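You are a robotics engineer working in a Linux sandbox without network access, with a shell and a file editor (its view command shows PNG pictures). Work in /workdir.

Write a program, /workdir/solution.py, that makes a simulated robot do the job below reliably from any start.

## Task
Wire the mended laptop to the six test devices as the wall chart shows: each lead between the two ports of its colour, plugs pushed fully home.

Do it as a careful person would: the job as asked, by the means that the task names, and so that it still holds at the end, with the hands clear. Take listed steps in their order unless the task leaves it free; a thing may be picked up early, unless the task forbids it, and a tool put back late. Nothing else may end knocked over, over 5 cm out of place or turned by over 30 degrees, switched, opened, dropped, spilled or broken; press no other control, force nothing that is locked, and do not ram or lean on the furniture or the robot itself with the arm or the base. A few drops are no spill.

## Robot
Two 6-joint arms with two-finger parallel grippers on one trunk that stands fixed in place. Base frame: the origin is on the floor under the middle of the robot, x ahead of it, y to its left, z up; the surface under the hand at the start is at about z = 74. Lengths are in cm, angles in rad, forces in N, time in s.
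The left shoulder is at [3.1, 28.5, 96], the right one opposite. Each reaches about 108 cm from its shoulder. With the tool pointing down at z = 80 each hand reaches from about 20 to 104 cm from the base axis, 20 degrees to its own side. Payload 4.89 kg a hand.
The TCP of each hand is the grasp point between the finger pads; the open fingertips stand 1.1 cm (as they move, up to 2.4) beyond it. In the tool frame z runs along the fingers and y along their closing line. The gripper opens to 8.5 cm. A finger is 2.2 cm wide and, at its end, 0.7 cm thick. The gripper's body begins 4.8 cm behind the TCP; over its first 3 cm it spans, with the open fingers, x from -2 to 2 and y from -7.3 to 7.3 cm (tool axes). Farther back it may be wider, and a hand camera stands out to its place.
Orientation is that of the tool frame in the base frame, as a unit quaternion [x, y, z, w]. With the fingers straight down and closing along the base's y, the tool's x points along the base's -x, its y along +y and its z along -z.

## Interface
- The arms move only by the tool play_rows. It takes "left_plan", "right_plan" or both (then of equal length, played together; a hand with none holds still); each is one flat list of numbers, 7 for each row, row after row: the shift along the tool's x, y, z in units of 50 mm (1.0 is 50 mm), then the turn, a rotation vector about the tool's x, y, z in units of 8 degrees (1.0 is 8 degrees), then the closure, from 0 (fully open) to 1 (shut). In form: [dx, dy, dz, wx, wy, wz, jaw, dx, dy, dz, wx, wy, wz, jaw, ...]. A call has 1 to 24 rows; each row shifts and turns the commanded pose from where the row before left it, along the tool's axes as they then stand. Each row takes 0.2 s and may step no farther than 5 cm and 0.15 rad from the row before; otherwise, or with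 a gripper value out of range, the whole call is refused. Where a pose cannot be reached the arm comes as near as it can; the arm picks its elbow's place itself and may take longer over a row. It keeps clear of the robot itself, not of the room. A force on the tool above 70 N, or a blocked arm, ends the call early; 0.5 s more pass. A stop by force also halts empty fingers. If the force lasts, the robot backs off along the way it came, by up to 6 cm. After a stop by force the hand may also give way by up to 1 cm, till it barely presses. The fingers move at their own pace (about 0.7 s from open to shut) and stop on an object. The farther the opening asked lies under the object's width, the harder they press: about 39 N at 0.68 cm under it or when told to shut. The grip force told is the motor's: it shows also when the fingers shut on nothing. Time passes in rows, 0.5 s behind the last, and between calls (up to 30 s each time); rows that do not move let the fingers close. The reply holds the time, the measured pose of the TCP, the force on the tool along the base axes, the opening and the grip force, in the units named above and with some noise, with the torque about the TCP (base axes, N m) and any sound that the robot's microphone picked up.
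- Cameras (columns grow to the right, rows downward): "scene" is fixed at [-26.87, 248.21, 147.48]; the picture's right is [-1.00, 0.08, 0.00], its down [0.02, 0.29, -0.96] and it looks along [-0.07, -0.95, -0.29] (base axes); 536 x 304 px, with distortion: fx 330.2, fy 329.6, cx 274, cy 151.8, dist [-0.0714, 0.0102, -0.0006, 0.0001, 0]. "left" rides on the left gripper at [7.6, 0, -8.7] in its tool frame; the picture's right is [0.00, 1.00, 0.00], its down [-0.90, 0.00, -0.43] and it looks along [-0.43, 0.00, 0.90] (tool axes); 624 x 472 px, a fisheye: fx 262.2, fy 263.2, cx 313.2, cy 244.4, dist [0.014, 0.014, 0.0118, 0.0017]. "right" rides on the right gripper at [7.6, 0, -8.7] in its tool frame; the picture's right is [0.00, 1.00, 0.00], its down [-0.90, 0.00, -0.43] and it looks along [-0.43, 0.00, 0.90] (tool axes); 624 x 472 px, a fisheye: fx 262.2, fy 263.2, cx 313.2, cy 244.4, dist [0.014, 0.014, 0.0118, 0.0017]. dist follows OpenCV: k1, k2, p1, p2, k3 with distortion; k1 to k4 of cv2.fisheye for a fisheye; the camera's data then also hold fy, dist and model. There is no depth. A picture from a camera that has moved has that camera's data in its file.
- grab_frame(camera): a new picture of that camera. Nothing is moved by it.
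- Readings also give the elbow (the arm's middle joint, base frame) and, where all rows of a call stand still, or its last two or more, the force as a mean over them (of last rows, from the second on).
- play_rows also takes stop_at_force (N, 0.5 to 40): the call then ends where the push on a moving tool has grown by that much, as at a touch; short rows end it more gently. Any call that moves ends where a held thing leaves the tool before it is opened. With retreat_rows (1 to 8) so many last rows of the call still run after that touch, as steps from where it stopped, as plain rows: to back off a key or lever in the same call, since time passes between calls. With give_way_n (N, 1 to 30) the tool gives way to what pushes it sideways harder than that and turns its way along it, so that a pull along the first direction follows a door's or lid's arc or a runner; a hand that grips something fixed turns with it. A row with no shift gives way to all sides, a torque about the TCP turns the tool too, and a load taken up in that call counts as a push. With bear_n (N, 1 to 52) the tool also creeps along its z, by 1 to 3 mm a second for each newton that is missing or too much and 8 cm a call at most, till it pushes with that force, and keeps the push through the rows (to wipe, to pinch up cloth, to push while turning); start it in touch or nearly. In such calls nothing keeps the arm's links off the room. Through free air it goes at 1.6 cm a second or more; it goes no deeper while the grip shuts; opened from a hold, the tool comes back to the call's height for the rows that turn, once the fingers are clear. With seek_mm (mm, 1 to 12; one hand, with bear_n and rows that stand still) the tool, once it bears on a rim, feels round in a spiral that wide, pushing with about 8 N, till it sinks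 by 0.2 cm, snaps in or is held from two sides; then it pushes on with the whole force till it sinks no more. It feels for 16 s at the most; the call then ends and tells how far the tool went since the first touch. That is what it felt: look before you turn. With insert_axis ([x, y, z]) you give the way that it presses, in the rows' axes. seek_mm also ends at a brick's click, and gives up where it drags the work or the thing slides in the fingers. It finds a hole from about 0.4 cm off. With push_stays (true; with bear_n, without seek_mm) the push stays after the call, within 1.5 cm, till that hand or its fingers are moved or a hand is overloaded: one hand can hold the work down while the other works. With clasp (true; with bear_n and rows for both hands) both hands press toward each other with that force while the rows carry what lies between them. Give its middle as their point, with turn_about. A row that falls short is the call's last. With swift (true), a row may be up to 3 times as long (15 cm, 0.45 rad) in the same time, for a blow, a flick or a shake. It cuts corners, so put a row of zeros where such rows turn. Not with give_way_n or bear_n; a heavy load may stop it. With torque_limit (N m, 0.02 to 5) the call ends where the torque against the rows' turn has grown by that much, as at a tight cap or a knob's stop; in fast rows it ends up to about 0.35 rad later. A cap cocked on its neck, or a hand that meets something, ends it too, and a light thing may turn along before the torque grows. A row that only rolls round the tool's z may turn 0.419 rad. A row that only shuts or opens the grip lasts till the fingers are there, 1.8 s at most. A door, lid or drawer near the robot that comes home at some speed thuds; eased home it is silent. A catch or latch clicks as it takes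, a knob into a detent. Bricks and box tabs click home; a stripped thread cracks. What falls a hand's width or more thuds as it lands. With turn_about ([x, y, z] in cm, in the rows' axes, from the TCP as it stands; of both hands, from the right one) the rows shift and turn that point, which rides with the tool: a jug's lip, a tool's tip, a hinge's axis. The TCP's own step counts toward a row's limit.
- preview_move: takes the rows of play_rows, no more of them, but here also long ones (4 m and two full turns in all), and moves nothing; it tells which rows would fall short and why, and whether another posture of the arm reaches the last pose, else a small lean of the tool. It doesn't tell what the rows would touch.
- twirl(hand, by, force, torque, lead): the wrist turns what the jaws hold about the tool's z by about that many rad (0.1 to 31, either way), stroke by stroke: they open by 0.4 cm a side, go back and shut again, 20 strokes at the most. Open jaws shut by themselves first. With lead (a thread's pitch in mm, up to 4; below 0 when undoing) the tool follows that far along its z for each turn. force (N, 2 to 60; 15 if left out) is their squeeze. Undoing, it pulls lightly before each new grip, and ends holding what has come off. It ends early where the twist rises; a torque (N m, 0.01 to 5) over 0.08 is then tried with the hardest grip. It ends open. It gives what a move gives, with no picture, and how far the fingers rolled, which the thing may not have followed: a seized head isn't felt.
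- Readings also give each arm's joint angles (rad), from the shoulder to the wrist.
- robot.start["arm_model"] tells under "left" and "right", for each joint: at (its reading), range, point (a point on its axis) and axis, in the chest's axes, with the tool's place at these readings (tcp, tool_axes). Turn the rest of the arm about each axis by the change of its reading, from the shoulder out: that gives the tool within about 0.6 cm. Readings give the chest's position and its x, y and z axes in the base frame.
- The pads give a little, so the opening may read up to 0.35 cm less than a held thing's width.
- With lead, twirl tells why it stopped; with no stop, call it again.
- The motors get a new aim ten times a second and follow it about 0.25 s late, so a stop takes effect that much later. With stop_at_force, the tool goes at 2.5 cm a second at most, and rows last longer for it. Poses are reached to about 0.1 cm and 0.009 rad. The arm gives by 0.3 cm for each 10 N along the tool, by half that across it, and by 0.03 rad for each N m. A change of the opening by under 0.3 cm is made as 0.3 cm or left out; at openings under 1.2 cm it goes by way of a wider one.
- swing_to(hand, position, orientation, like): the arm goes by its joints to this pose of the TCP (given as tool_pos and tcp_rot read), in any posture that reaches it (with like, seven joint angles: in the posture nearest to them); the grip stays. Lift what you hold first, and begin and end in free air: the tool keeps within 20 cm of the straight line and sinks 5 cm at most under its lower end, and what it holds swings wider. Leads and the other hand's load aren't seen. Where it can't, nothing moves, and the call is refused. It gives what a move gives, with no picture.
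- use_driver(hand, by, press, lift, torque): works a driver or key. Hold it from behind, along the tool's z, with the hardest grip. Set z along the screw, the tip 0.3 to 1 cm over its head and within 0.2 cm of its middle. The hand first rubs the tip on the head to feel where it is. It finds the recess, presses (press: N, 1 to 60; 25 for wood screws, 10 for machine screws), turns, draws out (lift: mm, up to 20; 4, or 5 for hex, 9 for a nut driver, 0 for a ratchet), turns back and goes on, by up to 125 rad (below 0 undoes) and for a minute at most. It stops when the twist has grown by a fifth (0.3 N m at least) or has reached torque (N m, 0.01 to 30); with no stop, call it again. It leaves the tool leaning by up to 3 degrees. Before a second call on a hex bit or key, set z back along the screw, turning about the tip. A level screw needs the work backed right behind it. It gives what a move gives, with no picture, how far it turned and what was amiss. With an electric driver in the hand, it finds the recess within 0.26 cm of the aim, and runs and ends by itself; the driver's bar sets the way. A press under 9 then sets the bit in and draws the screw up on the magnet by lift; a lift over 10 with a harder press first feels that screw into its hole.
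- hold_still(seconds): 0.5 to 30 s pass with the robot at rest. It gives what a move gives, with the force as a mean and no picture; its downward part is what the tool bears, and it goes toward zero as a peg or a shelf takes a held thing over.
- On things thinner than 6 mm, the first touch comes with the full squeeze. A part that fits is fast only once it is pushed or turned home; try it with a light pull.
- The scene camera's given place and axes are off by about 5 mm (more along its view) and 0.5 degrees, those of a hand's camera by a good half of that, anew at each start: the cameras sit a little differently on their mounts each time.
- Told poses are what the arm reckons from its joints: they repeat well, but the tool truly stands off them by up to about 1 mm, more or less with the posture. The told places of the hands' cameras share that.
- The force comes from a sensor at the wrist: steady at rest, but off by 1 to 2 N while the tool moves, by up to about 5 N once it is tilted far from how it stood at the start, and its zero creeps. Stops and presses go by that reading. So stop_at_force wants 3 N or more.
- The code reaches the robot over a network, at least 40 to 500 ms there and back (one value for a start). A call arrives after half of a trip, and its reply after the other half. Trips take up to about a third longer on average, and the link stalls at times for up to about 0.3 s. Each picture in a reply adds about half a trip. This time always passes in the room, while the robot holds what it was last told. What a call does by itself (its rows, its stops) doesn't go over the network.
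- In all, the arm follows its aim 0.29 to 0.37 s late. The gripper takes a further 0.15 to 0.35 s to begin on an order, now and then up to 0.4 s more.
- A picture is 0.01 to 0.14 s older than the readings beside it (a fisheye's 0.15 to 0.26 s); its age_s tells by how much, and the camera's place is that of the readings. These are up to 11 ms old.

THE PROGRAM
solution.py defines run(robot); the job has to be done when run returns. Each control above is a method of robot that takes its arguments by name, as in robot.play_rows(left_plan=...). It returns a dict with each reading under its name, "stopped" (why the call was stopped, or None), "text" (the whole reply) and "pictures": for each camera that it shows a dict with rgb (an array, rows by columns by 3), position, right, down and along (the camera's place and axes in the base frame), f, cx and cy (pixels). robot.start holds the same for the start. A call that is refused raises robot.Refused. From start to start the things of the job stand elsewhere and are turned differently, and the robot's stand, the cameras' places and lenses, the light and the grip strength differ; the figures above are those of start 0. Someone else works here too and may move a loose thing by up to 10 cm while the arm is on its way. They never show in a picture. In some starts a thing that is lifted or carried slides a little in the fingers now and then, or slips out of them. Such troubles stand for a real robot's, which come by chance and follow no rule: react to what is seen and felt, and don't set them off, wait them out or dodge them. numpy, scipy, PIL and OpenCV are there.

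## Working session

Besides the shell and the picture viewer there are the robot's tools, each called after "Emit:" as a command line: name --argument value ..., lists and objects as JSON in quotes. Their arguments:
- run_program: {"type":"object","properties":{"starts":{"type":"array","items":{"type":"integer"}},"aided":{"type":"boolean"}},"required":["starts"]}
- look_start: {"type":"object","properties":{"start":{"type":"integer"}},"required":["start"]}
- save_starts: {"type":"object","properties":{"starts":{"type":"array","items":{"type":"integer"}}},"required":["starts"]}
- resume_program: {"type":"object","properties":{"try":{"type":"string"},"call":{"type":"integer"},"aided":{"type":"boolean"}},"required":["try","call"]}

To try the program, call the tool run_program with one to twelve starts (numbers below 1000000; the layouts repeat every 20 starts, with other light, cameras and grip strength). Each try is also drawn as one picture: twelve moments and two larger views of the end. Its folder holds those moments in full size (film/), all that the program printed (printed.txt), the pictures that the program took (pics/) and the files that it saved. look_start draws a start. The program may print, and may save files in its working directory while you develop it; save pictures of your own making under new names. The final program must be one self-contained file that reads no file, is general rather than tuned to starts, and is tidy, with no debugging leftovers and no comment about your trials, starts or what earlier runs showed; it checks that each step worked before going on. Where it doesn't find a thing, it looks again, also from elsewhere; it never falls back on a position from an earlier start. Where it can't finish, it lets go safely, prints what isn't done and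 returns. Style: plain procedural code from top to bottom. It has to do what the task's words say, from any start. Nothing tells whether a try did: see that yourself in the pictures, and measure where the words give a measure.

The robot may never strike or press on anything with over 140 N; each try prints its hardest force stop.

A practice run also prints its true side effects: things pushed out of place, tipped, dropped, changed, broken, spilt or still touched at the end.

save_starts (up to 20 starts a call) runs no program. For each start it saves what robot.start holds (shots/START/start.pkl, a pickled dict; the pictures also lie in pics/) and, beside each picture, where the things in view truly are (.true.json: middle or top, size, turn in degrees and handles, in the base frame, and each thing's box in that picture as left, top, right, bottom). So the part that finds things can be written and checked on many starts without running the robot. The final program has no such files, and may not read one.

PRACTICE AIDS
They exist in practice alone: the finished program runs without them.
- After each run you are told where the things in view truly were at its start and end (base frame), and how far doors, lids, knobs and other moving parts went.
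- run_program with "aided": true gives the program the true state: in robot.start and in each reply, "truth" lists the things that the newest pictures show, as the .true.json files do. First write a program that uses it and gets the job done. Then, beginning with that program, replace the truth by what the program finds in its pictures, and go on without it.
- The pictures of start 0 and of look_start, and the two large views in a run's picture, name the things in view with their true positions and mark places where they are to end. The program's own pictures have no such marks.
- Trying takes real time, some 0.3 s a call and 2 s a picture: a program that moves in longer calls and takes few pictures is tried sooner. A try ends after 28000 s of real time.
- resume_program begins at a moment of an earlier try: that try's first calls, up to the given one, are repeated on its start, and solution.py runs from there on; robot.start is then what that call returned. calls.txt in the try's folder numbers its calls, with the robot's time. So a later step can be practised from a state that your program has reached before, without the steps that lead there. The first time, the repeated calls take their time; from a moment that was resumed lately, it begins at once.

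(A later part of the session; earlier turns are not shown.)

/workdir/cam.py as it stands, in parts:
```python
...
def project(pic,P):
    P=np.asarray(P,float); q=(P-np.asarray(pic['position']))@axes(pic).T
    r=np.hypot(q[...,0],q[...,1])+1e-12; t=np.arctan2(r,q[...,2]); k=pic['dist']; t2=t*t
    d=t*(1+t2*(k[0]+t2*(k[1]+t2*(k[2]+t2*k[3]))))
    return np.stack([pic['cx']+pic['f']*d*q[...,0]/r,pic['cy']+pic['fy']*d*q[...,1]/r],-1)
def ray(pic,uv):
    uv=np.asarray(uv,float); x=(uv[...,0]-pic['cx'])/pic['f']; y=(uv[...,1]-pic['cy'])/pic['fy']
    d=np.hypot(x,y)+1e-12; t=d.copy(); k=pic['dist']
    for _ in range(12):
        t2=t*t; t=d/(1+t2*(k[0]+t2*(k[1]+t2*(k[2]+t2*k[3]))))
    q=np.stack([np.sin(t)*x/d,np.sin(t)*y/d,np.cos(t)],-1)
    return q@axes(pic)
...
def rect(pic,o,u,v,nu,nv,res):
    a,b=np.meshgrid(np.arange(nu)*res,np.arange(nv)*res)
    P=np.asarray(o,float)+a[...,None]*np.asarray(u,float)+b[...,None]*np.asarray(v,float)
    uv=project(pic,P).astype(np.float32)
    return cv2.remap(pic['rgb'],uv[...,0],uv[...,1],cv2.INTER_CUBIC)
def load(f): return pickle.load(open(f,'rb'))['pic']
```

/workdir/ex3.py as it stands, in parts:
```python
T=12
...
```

View /workdir/v/a.png

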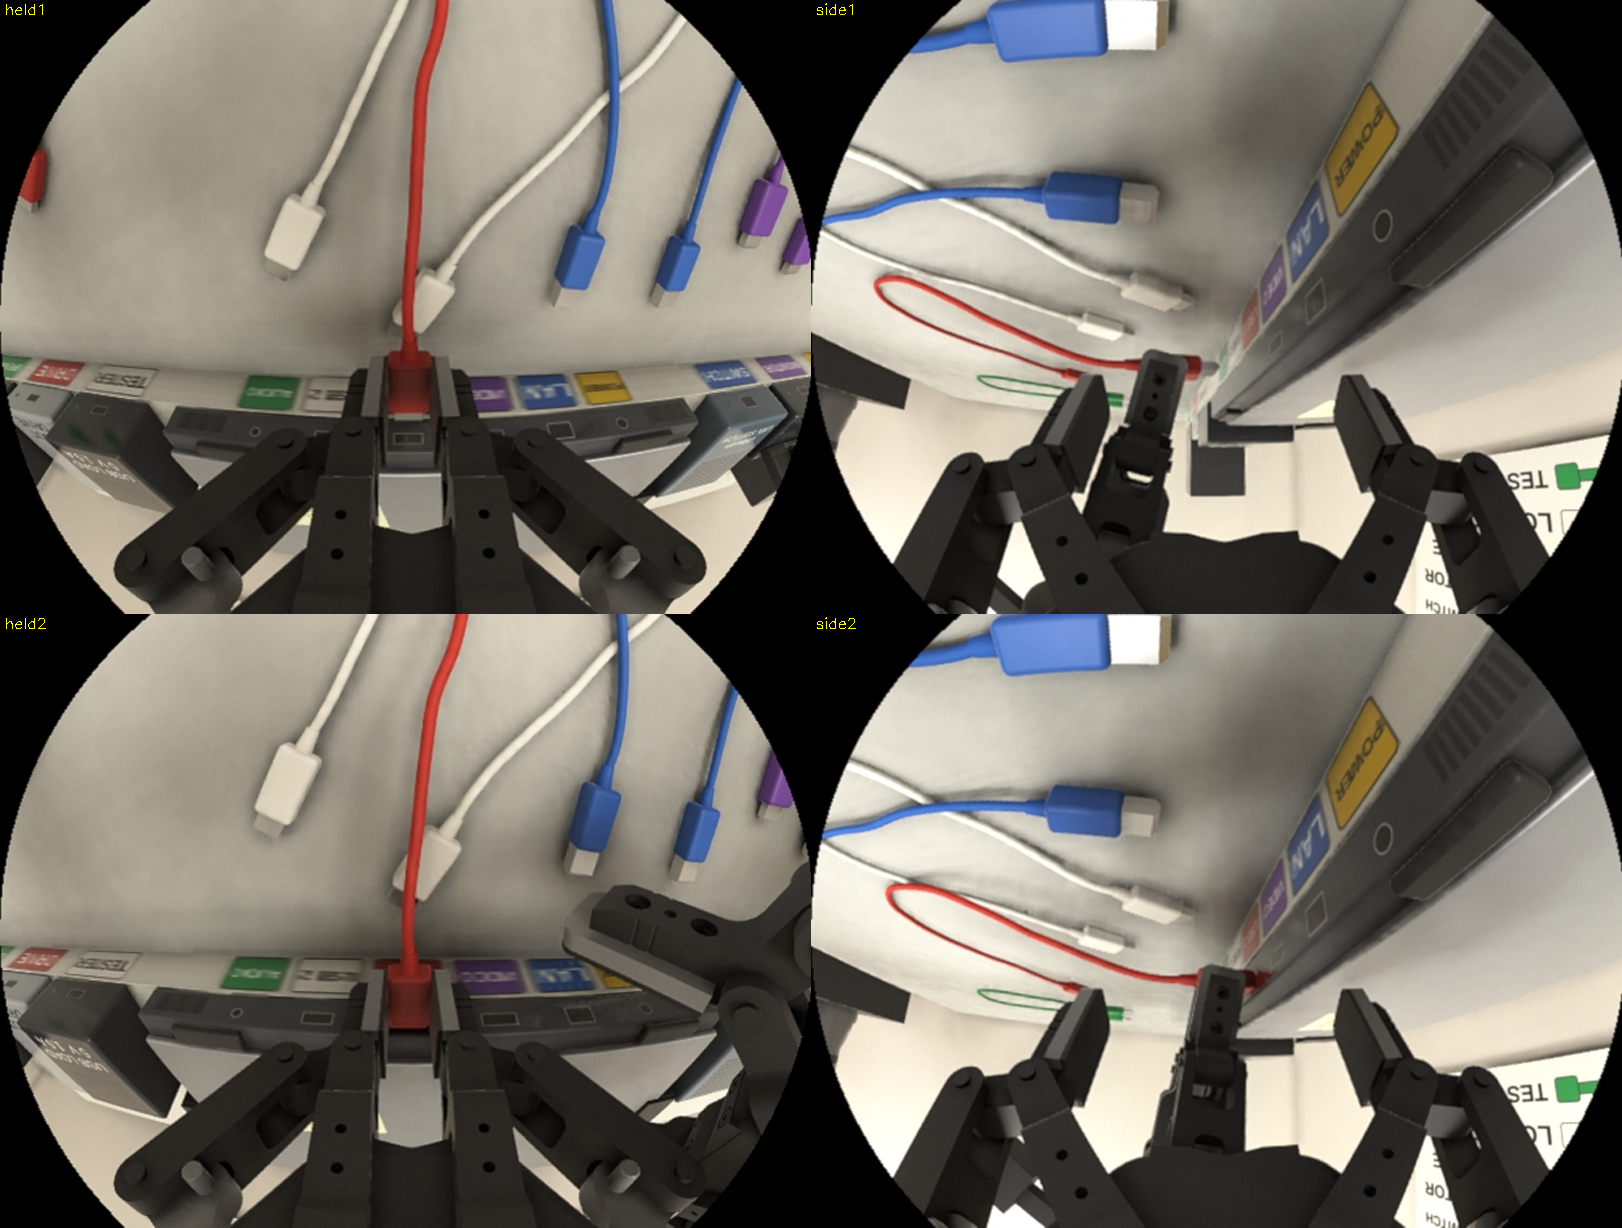

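```bash
cd /workdir
ls -l --time-style=full-iso runs/004_start0 | awk '{print $7,$9}' | head -20; python3 -c "
import pickle,numpy as np
for s in range(0,20,3):
    d=pickle.load(open(f'shots/{s}/start.pkl','rb'))
    for c in ['left','right']:
        p=d['pictures'][c]; print(s,c,p['f'],p['fy'],p['cx'],p['cy'],p['dist'],np.round(p['position']-d[c+'_tool_pos'],2),p['along'],d[c+'_finger_gap'])
"; python3 - <<'EOF'
import cv2,numpy as np
ims=[]
for f in ['runs/003_start0/red1.png','runs/003_start0/blue1.png']:
    im=cv2.imread(f)[270:472,80:320]
    im=(255*(im/255.)**0.6).astype(np.uint8)
    ims.append(cv2.resize(im,None,fx=3.5,fy=3.5,interpolation=cv2.INTER_CUBIC))
cv2.imwrite('v/a.png',np.hstack(ims))
EOF
```

```text
 
00:00:00.000000000 calls.txt
18:44:13.055494289 film
00:00:00.000000000 film.png
18:41:10.479485560 held0.pkl
18:41:10.487485561 held0.png
18:41:19.793165689 held1.pkl
18:41:19.799486006 held1.png
18:43:56.241269434 held2.pkl
18:43:56.243493485 held2.png
18:43:56.231665670 pics
18:43:56.243493485 printed.txt
18:41:27.598197159 side1.pkl
18:41:27.603486379 side1.png
18:43:55.176453528 side2.pkl
18:43:55.179493434 side2.png
18:41:03.446048860 solution.py
0 left 262.2 263.2 313.2 244.4 [0.014  0.014  0.0118 0.0017] [-7.64  0.03  8.63] [ 4.305e-01 -6.000e-04 -9.026e-01] 8.53
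0 right 262.2 263.2 313.2 244.4 [0.014  0.014  0.0118 0.0017] [-7.72  0.02  8.66] [ 0.4308 -0.     -0.9024] 8.53
3 left 262.2 263.2 313.2 244.4 [0.014  0.014  0.0118 0.0017] [-7.66 -0.04  8.63] [ 0.4298 -0.0013 -0.9029] 8.52
3 right 262.2 263.2 313.2 244.4 [0.014  0.014  0.0118 0.0017] [-7.62 -0.08  8.67] [ 0.4296 -0.0016 -0.903 ] 8.52
6 left 262.2 263.2 313.2 244.4 [0.014  0.014  0.0118 0.0017] [-7.62 -0.03  8.64] [ 4.306e-01 -9.000e-04 -9.025e-01] 8.51
6 right 262.2 263.2 313.2 244.4 [0.014  0.014  0.0118 0.0017] [-7.59  0.01  8.66] [ 4.302e-01 -9.000e-04 -9.028e-01] 8.51
9 left 262.2 263.2 313.2 244.4 [0.014  0.014  0.0118 0.0017] [-7.61  0.    8.63] [ 0.4301  0.0032 -0.9028] 8.53
9 right 262.2 263.2 313.2 244.4 [0.014  0.014  0.0118 0.0017] [-7.6   0.05  8.69] [ 0.428   0.0019 -0.9038] 8.53
12 left 262.2 263.2 313.2 244.4 [0.014  0.014  0.0118 0.0017] [-7.67 -0.01  8.63] [ 0.4285 -0.0014 -0.9035] 8.5
12 right 262.2 263.2 313.2 244.4 [0.014  0.014  0.0118 0.0017] [-7.68 -0.07  8.68] [ 4.283e-01 -2.000e-04 -9.036e-01] 8.5
15 left 262.2 263.2 313.2 244.4 [0.014  0.014  0.0118 0.0017] [-7.68 -0.04  8.63] [ 4.306e-01 -1.000e-04 -9.026e-01] 8.51
15 right 262.2 263.2 313.2 244.4 [0.014  0.014  0.0118 0.0017] [-7.61 -0.07  8.64] [ 4.305e-01  2.000e-04 -9.026e-01] 8.51
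18 left 262.2 263.2 313.2 244.4 [0.014  0.014  0.0118 0.0017] [-7.66 -0.03  8.64] [ 0.4282  0.0034 -0.9037] 8.53
18 right 262.2 263.2 313.2 244.4 [0.014  0.014  0.0118 0.0017] [-7.61 -0.08  8.65] [ 0.429   0.0018 -0.9033] 8.53
```

View /workdir/v/a.png

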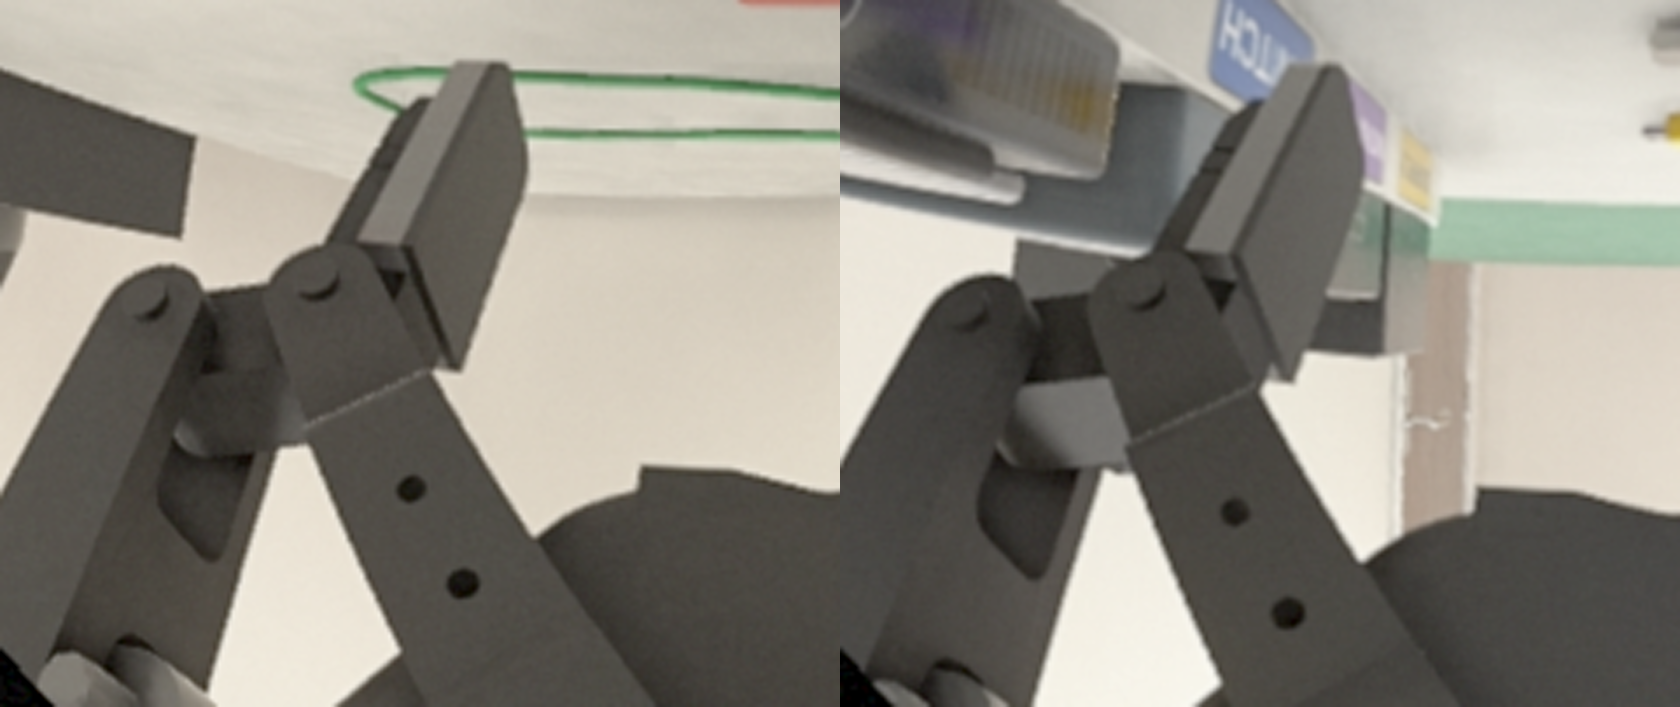

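```bash
cd /workdir; python3 -c "
import pickle,glob,numpy as np
from scipy.spatial.transform import Rotation as Rot
from cam import *
for f in sorted(glob.glob('runs/00[23]_start0/*.pkl')):
    d=pickle.load(open(f,'rb')); p=d['pic']; r=d['r']
    h=min(['left','right'],key=lambda h:np.linalg.norm(np.array(r[h+'_tool_pos'])-p['position']))
    R=Rot.from_quat(r[h+'_tcp_rot']).as_matrix()
    print(f[5:],h,np.round(R.T@(p['position']-r[h+'_tool_pos']),2),np.round(R.T@p['along'],4),np.round(R.T@p['right'],4))
" | awk 'NR%2==0'
python3 -c "
import pickle,numpy as np
from scipy.spatial.transform import Rotation as Rot
for s in range(0,20,2):
    d=pickle.load(open(f'shots/{s}/start.pkl','rb'))
    o=[]
    for h in ['left','right']:
        p=d['pictures'][h];R=Rot.from_quat(d[h+'_tcp_rot']).as_matrix()
        o+=[np.round(R.T@(p['position']-d[h+'_tool_pos']),2),np.round(R.T@p['along'],4)]
    print(s,*o)
"
```

```text
002_start0/chart_r.pkl right [ 7.73  0.08 -8.64] [-0.4327 -0.0018  0.9015] [0.0015 1.     0.0027]
002_start0/l1.pkl left [ 7.63  0.02 -8.67] [-0.4297 -0.0011  0.903 ] [-1.4e-03  1.0e+00  7.0e-04]
002_start0/l3.pkl left [ 7.67  0.08 -8.65] [-0.4299 -0.0037  0.9029] [-0.001   1.      0.0035]
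002_start0/r0.pkl right [ 7.68  0.03 -8.69] [-0.4304 -0.002   0.9026] [-6.e-04  1.e+00  2.e-03]
002_start0/r2.pkl right [ 7.7  -0.01 -8.72] [-0.4316  0.0012  0.902 ] [-3.0e-04  1.0e+00 -1.4e-03]
002_start0/r4.pkl right [ 7.71  0.01 -8.72] [-0.431   0.0018  0.9023] [ 1.0e-04  1.0e+00 -1.9e-03]
003_start0/blue0.pkl left [ 7.64  0.02 -8.66] [-4.303e-01 -6.000e-04  9.027e-01] [-5.e-04  1.e+00  5.e-04]
003_start0/green0.pkl right [ 7.71 -0.02 -8.66] [-0.4324  0.0016  0.9016] [ 8.0e-04  1.0e+00 -1.4e-03]
003_start0/hand.pkl left [ 7.63 -0.03 -8.69] [-0.4296  0.001   0.9031] [-0.001   1.     -0.0016]
003_start0/purple1.pkl left [ 7.62  0.03 -8.65] [-0.4299 -0.0014  0.9029] [-1.0e-04  1.0e+00  1.5e-03]
003_start0/red1.pkl right [ 7.64 -0.06 -8.66] [-4.301e-01  3.000e-04  9.027e-01] [ 2.e-04  1.e+00 -1.e-04]
003_start0/white1.pkl right [ 7.58 -0.01 -8.7 ] [-4.281e-01 -9.000e-04  9.037e-01] [-1.2e-03  1.0e+00  3.0e-04]
003_start0/yellow1.pkl left [ 7.6  -0.01 -8.63] [-0.4292 -0.0011  0.9032] [-3.000e-04  9.999e-01  1.100e-03]
0 [ 7.64  0.03 -8.63] [-4.305e-01 -6.000e-04  9.026e-01] [ 7.72  0.02 -8.66] [-0.4308  0.      0.9024]
2 [ 7.58 -0.02 -8.66] [-0.4294  0.      0.9031] [ 7.55  0.01 -8.68] [-0.4288  0.      0.9034]
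4 [ 7.6   0.04 -8.62] [-4.320e-01 -1.000e-04  9.018e-01] [ 7.59  0.05 -8.66] [-4.316e-01  9.000e-04  9.021e-01]
6 [ 7.62 -0.03 -8.64] [-4.306e-01 -9.000e-04  9.025e-01] [ 7.59 -0.01 -8.66] [-0.4302 -0.      0.9028]
8 [ 7.63 -0.04 -8.66] [-4.305e-01  7.000e-04  9.026e-01] [ 7.63 -0.05 -8.68] [-0.4302  0.0016  0.9027]
10 [ 7.57 -0.05 -8.66] [-0.4318  0.      0.902 ] [ 7.59 -0.01 -8.68] [-4.313e-01 -2.000e-04  9.022e-01]
12 [ 7.67 -0.01 -8.63] [-0.4285 -0.0014  0.9035] [ 7.68 -0.05 -8.68] [-0.4283 -0.002   0.9036]
14 [ 7.62 -0.05 -8.67] [-4.293e-01  2.000e-04  9.032e-01] [ 7.6  -0.05 -8.67] [-4.295e-01 -2.000e-04  9.031e-01]
16 [ 7.61  0.02 -8.67] [-4.300e-01  9.000e-04  9.029e-01] [ 7.69  0.01 -8.64] [-0.4305  0.001   0.9026]
18 [ 7.66 -0.03 -8.64] [-0.4282  0.0034  0.9037] [ 7.61 -0.08 -8.65] [-0.429   0.0018  0.9033]
```

Emit:
save_starts --starts '[20,21,22,23,24,25,26,27,28,29,30,31,32,33,34,35,36,37,38,39]'

```text
shots/20: start.pkl, pics/000_scene.true.json, pics/000_right.true.json, pics/000_left.true.json
shots/21: start.pkl, pics/000_scene.true.json, pics/000_right.true.json, pics/000_left.true.json
shots/22: start.pkl, pics/000_scene.true.json, pics/000_right.true.json, pics/000_left.true.json
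shots/23: start.pkl, pics/000_scene.true.json, pics/000_right.true.json, pics/000_left.true.json
shots/24: start.pkl, pics/000_scene.true.json, pics/000_right.true.json, pics/000_left.true.json
shots/25: start.pkl, pics/000_scene.true.json, pics/000_right.true.json, pics/000_left.true.json
shots/26: start.pkl, pics/000_scene.true.json, pics/000_right.true.json, pics/000_left.true.json
shots/27: start.pkl, pics/000_scene.true.json, pics/000_right.true.json, pics/000_left.true.json
shots/28: start.pkl, pics/000_scene.true.json, pics/000_right.true.json, pics/000_left.true.json
shots/29: start.pkl, pics/000_scene.true.json, pics/000_right.true.json, pics/000_left.true.json
shots/30: start.pkl, pics/000_scene.true.json, pics/000_right.true.json, pics/000_left.true.json
shots/31: start.pkl, pics/000_scene.true.json, pics/000_right.true.json, pics/000_left.true.json
shots/32: start.pkl, pics/000_scene.true.json, pics/000_right.true.json, pics/000_left.true.json
shots/33: start.pkl, pics/000_scene.true.json, pics/000_right.true.json, pics/000_left.true.json
shots/34: start.pkl, pics/000_scene.true.json, pics/000_right.true.json, pics/000_left.true.json
shots/35: start.pkl, pics/000_scene.true.json, pics/000_right.true.json, pics/000_left.true.json
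shots/36: start.pkl, pics/000_scene.true.json, pics/000_right.true.json, pics/000_left.true.json
shots/37: start.pkl, pics/000_scene.true.json, pics/000_right.true.json, pics/000_left.true.json
shots/38: start.pkl, pics/000_scene.true.json, pics/000_right.true.json, pics/000_left.true.json
shots/39: start.pkl, pics/000_scene.true.json, pics/000_right.true.json, pics/000_left.true.json
```

Emit:
save_starts --starts '[40,41,42,43,44,45,46,47,48,49,50,51,52,53,54,55,56,57,58,59]'

```text
shots/40: start.pkl, pics/000_scene.true.json, pics/000_right.true.json, pics/000_left.true.json
shots/41: start.pkl, pics/000_scene.true.json, pics/000_right.true.json, pics/000_left.true.json
shots/42: start.pkl, pics/000_scene.true.json, pics/000_right.true.json, pics/000_left.true.json
shots/43: start.pkl, pics/000_scene.true.json, pics/000_right.true.json, pics/000_left.true.json
shots/44: start.pkl, pics/000_scene.true.json, pics/000_right.true.json, pics/000_left.true.json
shots/45: start.pkl, pics/000_scene.true.json, pics/000_right.true.json, pics/000_left.true.json
shots/46: start.pkl, pics/000_scene.true.json, pics/000_right.true.json, pics/000_left.true.json
shots/47: start.pkl, pics/000_scene.true.json, pics/000_right.true.json, pics/000_left.true.json
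shots/48: start.pkl, pics/000_scene.true.json, pics/000_right.true.json, pics/000_left.true.json
shots/49: start.pkl, pics/000_scene.true.json, pics/000_right.true.json, pics/000_left.true.json
shots/50: start.pkl, pics/000_scene.true.json, pics/000_right.true.json, pics/000_left.true.json
shots/51: start.pkl, pics/000_scene.true.json, pics/000_right.true.json, pics/000_left.true.json
shots/52: start.pkl, pics/000_scene.true.json, pics/000_right.true.json, pics/000_left.true.json
shots/53: start.pkl, pics/000_scene.true.json, pics/000_right.true.json, pics/000_left.true.json
shots/54: start.pkl, pics/000_scene.true.json, pics/000_right.true.json, pics/000_left.true.json
shots/55: start.pkl, pics/000_scene.true.json, pics/000_right.true.json, pics/000_left.true.json
shots/56: start.pkl, pics/000_scene.true.json, pics/000_right.true.json, pics/000_left.true.json
shots/57: start.pkl, pics/000_scene.true.json, pics/000_right.true.json, pics/000_left.true.json
shots/58: start.pkl, pics/000_scene.true.json, pics/000_right.true.json, pics/000_left.true.json
shots/59: start.pkl, pics/000_scene.true.json, pics/000_right.true.json, pics/000_left.true.json
```

```bash
cd /workdir
cat > fitmount.py <<'EOF'
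import pickle,glob,numpy as np,cv2
from scipy.spatial.transform import Rotation as Rot
from scipy.optimize import least_squares
from scipy.ndimage import map_coordinates,gaussian_filter
from cam import *
a=np.arcsin(0.4300)
AX=np.array([[0,1,0],[-np.cos(a),0,-np.sin(a)],[-np.sin(a),0,np.cos(a)]]);P0=np.array([7.63,0,-8.66])
def mounted(pic,m):
    A=Rot.from_rotvec(m[3:6]).as_matrix()@AX
    return dict(pic,position=P0+m[:3],right=A[0],down=A[1],along=A[2])
ref=load('runs/003_start0/red1.pkl'); c0=mounted(ref,np.zeros(6))
Z=lambda x,y:(80+(x+.5)/3.5-.5,270+(y+.5)/3.5-.5)
# endpoints (zoomed px), plane(axis,value); bright side to the left when walking a->b in picture coords is handled by sign
SEG=[((520,195),(467,355),(1,-4.265),1),((514,82),(525,145),(1,-4.265),1),((465,62),(498,63),(0,1.0),1),((395,122),(335,230),(0,0.7),-1),
((442,386),(525,522),(0,1.95),1),((319,460),(392,632),(0,1.95),-1),((100,310),(10,476),(0,1.35),-1),((274,465),(216,670),(0,-1.35),1),((650,466),(730,469),(2,-4.8),1)]
L=[];SG=[]
for p,q,(ax,val),sg in SEG:
    e=[]
    for u in (p,q):
        d=ray(c0,np.array(Z(*u))); e.append(c0['position']+d*(val-c0['position'][ax])/d[ax])
    L.append(e if sg>0 else e[::-1])
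L=np.array(L); print(np.round(L,2).tolist())
T=np.linspace(0,1,8)
def pts(L):
    both=np.concatenate([L,L[:,::-1]*[1,-1,1]])
    P=both[:,:1]+(both[:,1:]-both[:,:1])*T[None,:,None]
    D=np.repeat((both[:,1]-both[:,0])[:,None],len(T),1)
    return P.reshape(-1,3),D.reshape(-1,3)
def measure(g,c,L,reach):
    P,D=pts(L); uv=project(c,P); t=project(c,P+D*1e-3)-uv; t/=np.linalg.norm(t,axis=1)[:,None]
    n=np.stack([t[:,1],-t[:,0]],1)
    s=np.arange(-reach-1,reach+1.01,0.25)
    q=uv[:,None]+n[:,None]*s[None,:,None]
    v=map_coordinates(g,[q[...,1],q[...,0]],order=1,mode='nearest')
    d=v[:,8:]-v[:,:-8]; s=s[4:-4]
    i=np.clip(d.argmax(1),1,len(s)-2);k=np.arange(len(i))
    l,m,r=d[k,i-1],d[k,i],d[k,i+1]
    off=s[i]+0.25*np.clip(0.5*(l-r)/np.minimum(l-2*m+r,-1e-6),-1,1)
    return uv+n*off[:,None],n,m>35
def fit(pic,g,L,m):
    for reach in (12,6,3,2):
        q,n,ok=measure(g,mounted(pic,m),L,reach); P,_=pts(L)
        f=lambda m:np.r_[(((project(mounted(pic,m),P)-q)*n).sum(1)+m[6])[ok],m[:3]/0.3*0.5,m[3:6]/0.006*0.5,m[6]]
        r=least_squares(f,m,loss='cauchy',f_scale=max(0.3,reach/6)); m=r.x
    return m,q,n,ok,r.fun
pics=[]
for s in range(60):
    d=pickle.load(open(f'shots/{s}/start.pkl','rb'))
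    pics+=[d['pictures'][h] for h in('left','right')]
G=[gaussian_filter(p['rgb'].astype(float).mean(2),0.6) for p in pics]
M=np.zeros((len(pics),7)); L0=L.copy()
for it in range(8):
    R=[fit(p,g,L,m) for p,g,m in zip(pics,G,M)]
    M=np.array([r[0] for r in R]); print(it,'med res',np.median([np.median(abs(r[4])) for r in R]).round(3),'mean',M.mean(0).round(4),'sd',M.std(0).round(4))
    M[:,:6]-=M[:,:6].mean(0)
    C=[mounted(p,m) for p,m in zip(pics,M)]
    for j in range(len(L)):
        idx=np.r_[j*8:j*8+8,(len(L)+j)*8:(len(L)+j)*8+8]
        def f(e):
            P,_=pts(e.reshape(1,2,3))
            return np.concatenate([(((project(c,P)-r[1][idx])*r[2][idx]).sum(1)+m[6])[r[3][idx]] for c,r,m in zip(C,R,M)]+[(e-L0[j].ravel())*1.0])
        L[j]=least_squares(f,L[j].ravel(),loss='cauchy',f_scale=0.4).x.reshape(2,3)
print(np.round(L,3).tolist()); print(np.mean([r[3].reshape(-1,8).mean(1) for r in R],0).round(2)); print(M[:2].round(4))
pickle.dump((L,M),open('v/mount.pkl','wb'))
EOF
time python3 fitmount.py
```

```text
[[[-1.32, -4.26, 0.72], [-1.45, -4.26, -2.1]], [[0.18, -4.26, 1.43], [-0.88, -4.26, 1.33]], [[1.0, -4.6, 0.71], [1.0, -4.14, 0.72]], [[0.7, -5.3, -2.21], [0.7, -5.32, -0.24]], [[1.95, -2.78, -4.87], [1.95, -1.9, -5.9]], [[1.95, -2.57, -6.81], [1.95, -3.51, -5.68]], [[1.35, -6.63, -6.21], [1.35, -6.88, -4.33]], [[-1.35, -6.07, -4.12], [-1.35, -5.72, -6.53]], [[0.94, -1.33, -4.8], [0.95, -0.69, -4.8]]]
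0 med res 0.354 mean [-0.3033  0.0106  0.2611  0.0042 -0.0016  0.0009 -0.1867] sd [0.1972 0.1413 0.239  0.0118 0.009  0.0064 0.3849]
1 med res 0.249 mean [ 0.1989  0.0472  0.0064  0.0091  0.0041 -0.0025  0.1397] sd [0.7054 0.5782 0.4167 0.0574 0.0307 0.0206 0.9441]
2 med res 0.242 mean [0.1529 0.2128 0.0053 0.0042 0.019  0.001  0.1024] sd [0.8712 0.9626 0.6082 0.0786 0.0698 0.0375 0.8342]
3 med res 0.197 mean [-5.740e-02  1.199e-01 -8.160e-02 -1.310e-02  3.000e-04 -1.110e-02
  1.000e-04] sd [1.126  0.9824 0.6404 0.0983 0.069  0.0531 0.8388]
4 med res 0.148 mean [-2.239e-01  5.030e-02 -1.520e-02 -1.910e-02  1.000e-04 -3.400e-03
 -8.440e-02] sd [1.1506 1.1761 0.6535 0.107  0.0795 0.0578 1.059 ]
5 med res 0.212 mean [-0.2284  0.0662 -0.0295 -0.0212  0.0053  0.0046 -0.1351] sd [1.1189 1.202  0.768  0.1186 0.0859 0.0605 1.217 ]
6 med res 0.188 mean [ 0.244  -0.0039 -0.0342  0.0075 -0.003  -0.0007 -0.2643] sd [1.2782 1.2403 0.8185 0.1206 0.0889 0.0726 1.1969]
7 med res 0.178 mean [ 0.0441 -0.0054 -0.0058 -0.011  -0.0011  0.0044 -0.1166] sd [1.2964 1.0552 0.8737 0.1127 0.0925 0.0779 1.5354]
[[[-1.545, -2.352, 55.625], [-1.611, -2.347, 55.935]], [[-4.763, -4.286, 0.922], [-3.192, -4.111, 0.531]], [[0.971, -0.678, 0.13], [0.975, -0.649, 0.128]], [[-4.467, -10.284, 2.951], [-1.47, -7.633, 10.373]], [[2.154, -5.004, -2.191], [2.015, -5.067, -2.115]], [[1.56, -5.336, -3.935], [2.199, -6.211, -3.339]], [[0.575, -8.594, 1.275], [0.722, -8.435, 0.002]], [[-1.071, -5.805, -0.858], [-0.348, -6.596, -0.032]], [[1.587, -0.549, -5.449], [1.599, -0.458, -5.48]]]
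[0.08 0.1  0.37 0.23 0.42 0.11 0.04 0.06 0.61 0.09 0.1  0.35 0.23 0.43
 0.1  0.08 0.08 0.64]
[[ 1.85000e-02 -9.32000e-02 -4.48800e-01 -4.65000e-02  2.80000e-03
  -6.30000e-03 -3.34400e-01]
 [-3.71000e-02  8.57000e-02 -9.29000e-02  1.12000e-02  7.00000e-04
  -1.28800e-01 -1.22231e+01]]
real	0m56.504s
user	0m59.630s
sys	0m0.460s
```

```bash
cd /workdir; python3 - <<'EOF'
s=open('fitmount.py').read()
s=s.replace("c0=mounted(ref,np.zeros(6))","c0=mounted(ref,np.array([0.30,0,-0.26,-0.004,0.0016,-0.001]))")
i=s.index("M=np.zeros((len(pics),7))")
s=s[:i]+'''M=np.zeros((len(pics),7)); L0=L.copy()
for it in range(7):
    R=[fit(p,g,L,np.zeros(7)) for p,g in zip(pics,G)]
    M=np.array([r[0] for r in R]); print(it,'med res',np.median([np.median(abs(r[4])) for r in R]).round(3),'mean',M.mean(0).round(4),'sd',M.std(0).round(4))
    C=[mounted(p,m) for p,m in zip(pics,M)]
    for j in range(len(L)):
        idx=np.r_[j*8:j*8+8,(len(L)+j)*8:(len(L)+j)*8+8]
        d=L[j]-P0; dist=np.linalg.norm(d,axis=1)[:,None]; d/=dist; n=np.cross(d[0],d[1]); n/=np.linalg.norm(n)
        mk=lambda e:L[j]+e[:2,None]*n+e[2:,None]*d
        def f(e):
            P,_=pts(mk(e)[None])
            return np.concatenate([(((project(c,P)-r[1][idx])*r[2][idx]).sum(1)+m[6])[r[3][idx]] for c,r,m in zip(C,R,M)]+[((mk(e)-L0[j])*d).sum(1)*5])
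        L[j]=mk(least_squares(f,np.zeros(4),loss='soft_l1',f_scale=0.3).x)
    mm=M.mean(0); L=(L-P0-mm[:3])@Rot.from_rotvec(mm[3:6]).as_matrix().T+P0
print(np.round(L,3).tolist()); print(np.mean([r[3].reshape(-1,8).mean(1) for r in R],0).round(2)); print(M[:2].round(4))
print(np.round([np.median(abs(((project(c,pts(L)[0])-r[1])*r[2]).sum(1)[r[3]])) for c,r in zip(C,R)],2))
pickle.dump((L,M),open('v/mount.pkl','wb'))
'''
open('fitmount.py','w').write(s)
EOF
time python3 fitmount.py
```

```text
[[[-0.93, -4.26, 0.44], [-1.07, -4.26, -2.36]], [[0.57, -4.26, 1.14], [-0.49, -4.26, 1.04]], [[1.0, -4.86, 0.97], [1.0, -4.37, 0.97]], [[0.7, -5.57, -2.13], [0.7, -5.6, -0.06]], [[1.95, -2.95, -4.9], [1.95, -2.01, -5.99]], [[1.95, -2.72, -6.95], [1.95, -3.72, -5.75]], [[1.35, -6.99, -6.33], [1.35, -7.26, -4.34]], [[-1.35, -6.31, -4.19], [-1.35, -5.94, -6.68]], [[0.86, -1.42, -4.8], [0.87, -0.74, -4.8]]]
0 med res 0.334 mean [ 0.0105  0.0128  0.0266  0.0015 -0.0018  0.0004  0.0203] sd [0.1978 0.1484 0.2444 0.0096 0.0054 0.0044 0.1971]
1 med res 0.162 mean [ 0.0267  0.0096 -0.0339  0.0014 -0.0023 -0.      0.12  ] sd [0.1896 0.1641 0.2605 0.006  0.0079 0.0031 0.1168]
2 med res 0.15 mean [ 1.70e-02  7.90e-03 -1.87e-02  3.00e-03 -2.50e-03 -1.00e-04  2.14e-01] sd [0.1881 0.1621 0.2649 0.0057 0.0065 0.003  0.1161]
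3 med res 0.174 mean [ 1.840e-02  7.300e-03 -3.360e-02  3.500e-03 -2.700e-03 -3.000e-04
  3.505e-01] sd [0.1871 0.1637 0.2689 0.0058 0.0064 0.0031 0.1166]
4 med res 0.185 mean [ 1.520e-02  5.200e-03 -3.900e-02  3.500e-03 -3.100e-03 -4.000e-04
  4.811e-01] sd [0.1867 0.1619 0.2727 0.0062 0.0041 0.0037 0.1136]
5 med res 0.18 mean [ 1.090e-02  1.100e-03 -3.400e-02  4.000e-03 -3.300e-03 -2.000e-04
  5.994e-01] sd [0.1862 0.1633 0.2781 0.0061 0.0032 0.0029 0.1148]
6 med res 0.176 mean [ 7.600e-03  1.600e-03 -4.250e-02  3.600e-03 -3.200e-03 -2.000e-04
  7.195e-01] sd [0.184  0.1637 0.2837 0.004  0.0033 0.0029 0.115 ]
[[[-1.32, -4.436, 0.431], [-1.24, -4.386, -2.488]], [[0.294, -4.381, 1.108], [-0.792, -4.36, 1.043]], [[0.901, -5.013, 0.809], [0.91, -4.523, 0.804]], [[0.544, -5.701, -2.269], [0.465, -5.748, -0.207]], [[1.58, -3.159, -4.768], [1.606, -2.186, -5.893]], [[1.767, -2.814, -6.924], [1.716, -3.852, -5.719]], [[1.129, -7.155, -6.399], [1.073, -7.461, -4.392]], [[-1.31, -6.292, -4.421], [-1.243, -5.928, -6.85]], [[1.039, -1.467, -4.951], [1.046, -0.823, -4.952]]]
[0.81 0.66 0.46 0.84 0.98 0.99 1.   0.99 1.   0.92 0.77 0.65 0.95 0.98
 0.99 0.99 1.   0.99]
[[ 0.0524 -0.1362  0.0995  0.0017 -0.      0.0015  0.6155]
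 [ 0.2739 -0.1285 -0.1649  0.0088 -0.0024  0.0044  0.7073]]
[0.71 0.81 0.62 0.97 0.84 0.92 0.98 0.91 0.87 0.61 0.75 0.87 0.86 0.95
 0.95 0.62 0.83 0.77 0.8  0.6  0.88 0.95 0.93 1.01 0.81 0.65 0.95 1.03
 0.93 0.83 0.81 0.91 0.6  0.77 0.6  0.89 0.88 1.11 0.91 0.97 0.71 0.75
 0.87 0.81 0.88 0.93 0.73 1.09 0.88 0.93 0.84 0.75 0.68 0.73 0.8  0.86
 0.72 0.67 0.92 0.93 0.92 0.98 0.85 0.64 0.9  0.89 0.87 0.77 0.57 0.96
 0.93 0.8  0.88 0.81 0.5  0.93 0.73 0.83 0.85 0.65 0.73 0.88 0.82 0.75
 0.75 0.73 0.7  0.83 0.79 0.85 0.72 0.95 0.94 1.03 0.77 0.96 0.87 0.89
 0.69 1.01 0.99 0.8  0.94 0.89 0.74 1.06 0.89 0.94 0.78 0.86 0.81 0.9
 0.75 0.83 0.81 0.95 0.9  0.95 0.83 0.85]
real	0m19.114s
user	0m18.935s
sys	0m0.332s
```

```bash
cd /workdir; python3 - <<'EOF'
s=open('fitmount.py').read()
s=s.replace("L=(L-P0-mm[:3])@Rot.from_rotvec(mm[3:6]).as_matrix().T+P0","L=(L-P0-mm[:3])@(AX.T@Rot.from_rotvec(mm[3:6]).as_matrix()@AX).T+P0")
s=s.replace("    C=[mounted(p,m) for p,m in zip(pics,M)]","    M[:,6]-=M[:,6].mean()\n    C=[mounted(p,m) for p,m in zip(pics,M)]")
s=s.replace("m[:3]/0.3*0.5,m[3:6]/0.006*0.5,m[6]]","m[:3]/0.2*0.5,m[3:6]/0.003*0.5,m[6]]").replace("range(7)","range(12)")
open('fitmount.py','w').write(s)
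EOF
time python3 fitmount.py | tail -19
```

```text
7 med res 0.174 mean [ 0.0325  0.009  -0.0374 -0.0018 -0.0025 -0.0002  0.1706] sd [0.1882 0.1729 0.2822 0.006  0.0064 0.0031 0.123 ]
8 med res 0.172 mean [ 0.0297  0.0086 -0.0425 -0.0026 -0.0026 -0.0002  0.1703] sd [0.1866 0.1744 0.2885 0.0033 0.0064 0.0031 0.1207]
9 med res 0.177 mean [ 0.0338  0.0086 -0.0356 -0.0015 -0.0026 -0.0002  0.1714] sd [0.1882 0.176  0.2896 0.0065 0.0064 0.0031 0.1222]
10 med res 0.175 mean [ 0.0313  0.0069 -0.0404 -0.0022 -0.0029 -0.0003  0.167 ] sd [0.1887 0.1731 0.2917 0.0065 0.0037 0.0036 0.1129]
11 med res 0.178 mean [ 0.0276  0.0086 -0.0465 -0.003  -0.0026 -0.0002  0.1742] sd [0.1872 0.1773 0.2975 0.0045 0.0055 0.0033 0.121 ]
[[[-1.499, -4.522, 0.508], [-1.458, -4.495, -2.348]], [[-0.083, -4.522, 1.573], [-1.165, -4.496, 1.475]], [[0.893, -5.195, 0.983], [0.68, -4.895, 1.389]], [[0.458, -5.868, -2.186], [0.334, -5.951, -0.106]], [[1.33, -3.289, -4.535], [1.35, -2.313, -5.671]], [[1.496, -3.013, -6.759], [1.477, -4.046, -5.556]], [[0.993, -7.381, -6.259], [0.958, -7.681, -4.263]], [[-1.512, -6.434, -4.274], [-1.448, -6.07, -6.695]], [[0.762, -1.647, -4.703], [0.778, -0.996, -4.711]]]
[0.83 0.66 0.42 0.85 0.98 0.99 1.   0.99 0.95 0.93 0.77 0.6  0.95 0.98
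 0.98 1.   1.   0.9 ]
[[ 0.0785 -0.1499  0.1111 -0.0038 -0.0007  0.0019 -0.1187]
 [ 0.2889 -0.1525 -0.1979 -0.0016 -0.0046  0.004   0.0013]]
[0.13 0.22 0.19 0.37 0.24 0.22 0.34 0.23 0.25 0.16 0.22 0.24 0.24 0.26
 0.31 0.14 0.21 0.24 0.23 0.17 0.22 0.29 0.26 0.41 0.21 0.21 0.27 0.34
 0.29 0.21 0.21 0.31 0.22 0.17 0.15 0.27 0.26 0.45 0.26 0.24 0.17 0.17
 0.23 0.22 0.3  0.28 0.18 0.39 0.21 0.29 0.23 0.2  0.19 0.14 0.22 0.3
 0.17 0.16 0.27 0.33 0.27 0.35 0.18 0.18 0.23 0.24 0.21 0.18 0.15 0.3
 0.29 0.21 0.21 0.22 0.23 0.3  0.18 0.19 0.24 0.15 0.25 0.34 0.19 0.16
 0.2  0.18 0.18 0.2  0.23 0.21 0.18 0.32 0.31 0.34 0.19 0.29 0.3  0.21
 0.18 0.42 0.34 0.18 0.32 0.55 0.2  0.35 0.27 0.27 0.19 0.23 0.17 0.23
 0.23 0.22 0.21 0.69 0.23 0.35 0.23 0.23]
real	0m32.071s
user	0m32.009s
sys	0m0.260s
```

```bash
cd /workdir; python3 - <<'EOF'
s=open('fitmount.py').read()
i=s.index("M=np.zeros((len(pics),7))")
s=s[:i]+'''from scipy.sparse import lil_matrix
for p in pics: p['cx']-=0.5; p['cy']-=0.5
L0=L.copy();N=len(pics)
d=L0-P0; d/=np.linalg.norm(d,axis=2,keepdims=True); nn=np.cross(d[:,0],d[:,1]); nn/=np.linalg.norm(nn,axis=1,keepdims=True)
mk=lambda e:L0+e[:,:2,None]*nn[:,None]+e[:,2:,None]*d
E=np.zeros((9,4))
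for it in range(3):
    L=mk(E)
    R=[fit(p,g,L,np.zeros(7)) for p,g in zip(pics,G)]
    M=np.array([r[0] for r in R])
    def rob(r,c=0.3): return np.sign(r)*c*np.sqrt(np.log1p((r/c)**2))
    def blk(k,m,P): 
        r=R[k]; return np.r_[rob((((project(mounted(pics[k],m),P)-r[1])*r[2]).sum(1)+m[6])*r[3]),m[:3]/0.2*0.5,m[3:6]/0.003*0.5,m[6]*3]
    def pri(E):
        L=mk(E); return np.r_[(L[:2,:,1].ravel()+4.265)*300,E[:,2:].ravel()*3]
    for gn in range(12):
        P=pts(mk(E))[0]; Ps=[pts(mk(E+1e-4*np.eye(36)[j].reshape(9,4)))[0] for j in range(36)]
        p0=pri(E); Jp=np.array([(pri(E+1e-4*np.eye(36)[j].reshape(9,4))-p0)/1e-4 for j in range(36)]).T
        H=Jp.T@Jp; g=Jp.T@p0; keep=[]
        for k in range(N):
            r0=blk(k,M[k],P); A=np.array([(blk(k,M[k]+1e-6*np.eye(7)[j],P)-r0)/1e-6 for j in range(7)]).T
            B=np.array([(blk(k,M[k],Q)-r0)/1e-4 for Q in Ps]).T
            Ai=np.linalg.pinv(A); Bp=B-A@(Ai@B); H+=Bp.T@Bp; g+=Bp.T@r0; keep.append((Ai,B,r0))
        dE=-np.linalg.solve(H,g); E=E+dE.reshape(9,4)*0.7
        for k,(Ai,B,r0) in enumerate(keep): M[k]-=0.7*Ai@(r0+B@dE)
    print(it,'med res',np.median([np.median(abs(k[2])) for k in keep]).round(3),'mean',M.mean(0).round(4),'sd',M.std(0).round(4))
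L=mk(E)
print(np.round(L,3).tolist()); print(M[:2].round(4))
pickle.dump((L,M),open('v/mount.pkl','wb'))
'''
open('fitmount.py','w').write(s)
EOF
time python3 fitmount.py | tail -6
```

```text
2 med res 0.112 mean [-0.0173  0.0039 -0.0167  0.0001 -0.0008 -0.      0.003 ] sd [0.1818 0.1647 0.2795 0.0022 0.0023 0.0026 0.0998]
[[[-1.095, -4.265, 0.586], [-1.099, -4.265, -2.344]], [[0.622, -4.265, 1.056], [-0.498, -4.265, 1.054]], [[0.98, -4.829, 0.857], [1.01, -4.322, 0.815]], [[0.717, -5.582, -2.137], [0.697, -5.585, -0.071]], [[1.677, -3.121, -4.744], [1.743, -2.119, -5.92]], [[1.797, -2.809, -6.911], [1.779, -3.861, -5.68]], [[1.245, -7.051, -6.297], [1.228, -7.326, -4.28]], [[-1.177, -6.171, -4.274], [-1.144, -5.831, -6.726]], [[1.103, -1.372, -4.94], [1.099, -0.719, -4.947]]]
[[ 3.790e-02 -1.453e-01  1.394e-01  1.100e-03  2.000e-04  8.000e-04
  -5.210e-02]
 [ 2.350e-01 -1.430e-01 -1.593e-01  2.000e-03 -3.500e-03  2.700e-03
   3.390e-02]]
real	0m14.943s
user	0m14.854s
sys	0m0.278s
```

```bash
cd /workdir
cat > colstat.py <<'EOF'
import pickle,json,numpy as np,cv2
from cam import *
st={};tiles=[]
for s in range(60):
    d=pickle.load(open(f'shots/{s}/start.pkl','rb'))
    for h in('left','right'):
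        p=d['pictures'][h]; im=p['rgb'].astype(float)
        for t in json.load(open(f'shots/{s}/pics/000_{h}.true.json'))['things']:
            if 'plug' in t['name'] and abs(t['centre'][1]-p['position'][1])<22 and t['centre'][0]-p['position'][0]<20:
                c=np.array(t['centre'])+[0,0,.5]
                o=rect(p,c-[4,4,0],[0,1,0],[1,0,0],80,80,0.1).astype(float)
                bg=np.median(o.reshape(-1,3),0); col=np.median(o[37:43,37:43].reshape(-1,3),0)
                st.setdefault(t['name'],[]).append(np.r_[col/bg,bg])
                if 'white' in t['name']: tiles.append(((col/bg).mean(),o))
for k,v in st.items():
    v=np.array(v); print(k,len(v),'ratio p2',np.percentile(v[:,:3],2,0).round(2),'med',np.median(v[:,:3],0).round(2),'p98',np.percentile(v[:,:3],98,0).round(2),'bg',v[:,3:].min(0),v[:,3:].max(0))
tiles.sort(key=lambda t:t[0]); sel=tiles[:16]+tiles[20::12][:8]
im=np.vstack([np.hstack([t[1] for t in sel[i:i+8]]) for i in (0,8,16)])
cv2.imwrite('v/a.png',cv2.resize(im[...,::-1].astype(np.uint8),None,fx=2,fy=2,interpolation=cv2.INTER_CUBIC))
EOF
python3 colstat.py; grep green v/truth.txt | head -3; grep -h -o '"name": "green plug"[^}]*' shots/*/pics/*.true.json | head -1
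```

```text
yellow plug 96 ratio p2 [0.99 0.95 0.38] med [1.16 1.1  0.53] p98 [1.33 1.17 0.68] bg [135. 130. 126.] [255. 254. 253.]
blue plug 49 ratio p2 [0.38 0.56 0.96] med [0.43 0.64 1.1 ] p98 [0.47 0.7  1.22] bg [133. 130. 124.] [254. 254. 251.]
purple plug 95 ratio p2 [0.73 0.5  1.  ] med [0.77 0.53 1.04] p98 [0.84 0.6  1.1 ] bg [126. 123. 122.] [254. 254. 254.]
red plug 87 ratio p2 [1.04 0.41 0.38] med [1.11 0.45 0.43] p98 [1.2  0.95 0.94] bg [155. 146. 137.] [242. 224. 214.]
white plug 56 ratio p2 [1.07 1.11 1.17] med [1.27 1.3  1.34] p98 [1.41 1.43 1.42] bg [153. 147. 139.] [239. 229. 219.]Traceback (most recent call last):
  File "/workdir/colstat.py", line 18, in <module>
    im=np.vstack([np.hstack([t[1] for t in sel[i:i+8]]) for i in (0,8,16)])
    return _nx.concatenate(arrs, 0, dtype=dtype, casting=casting)
           ~~~~~~~~~~~~~~~^^^^^^^^^^^^^^^^^^^^^^^^^^^^^^^^^^^^^^^
ValueError: all the input array dimensions except for the concatenation axis must match exactly, but along dimension 1, the array at index 0 has size 640 and the array at index 2 has size 240
```

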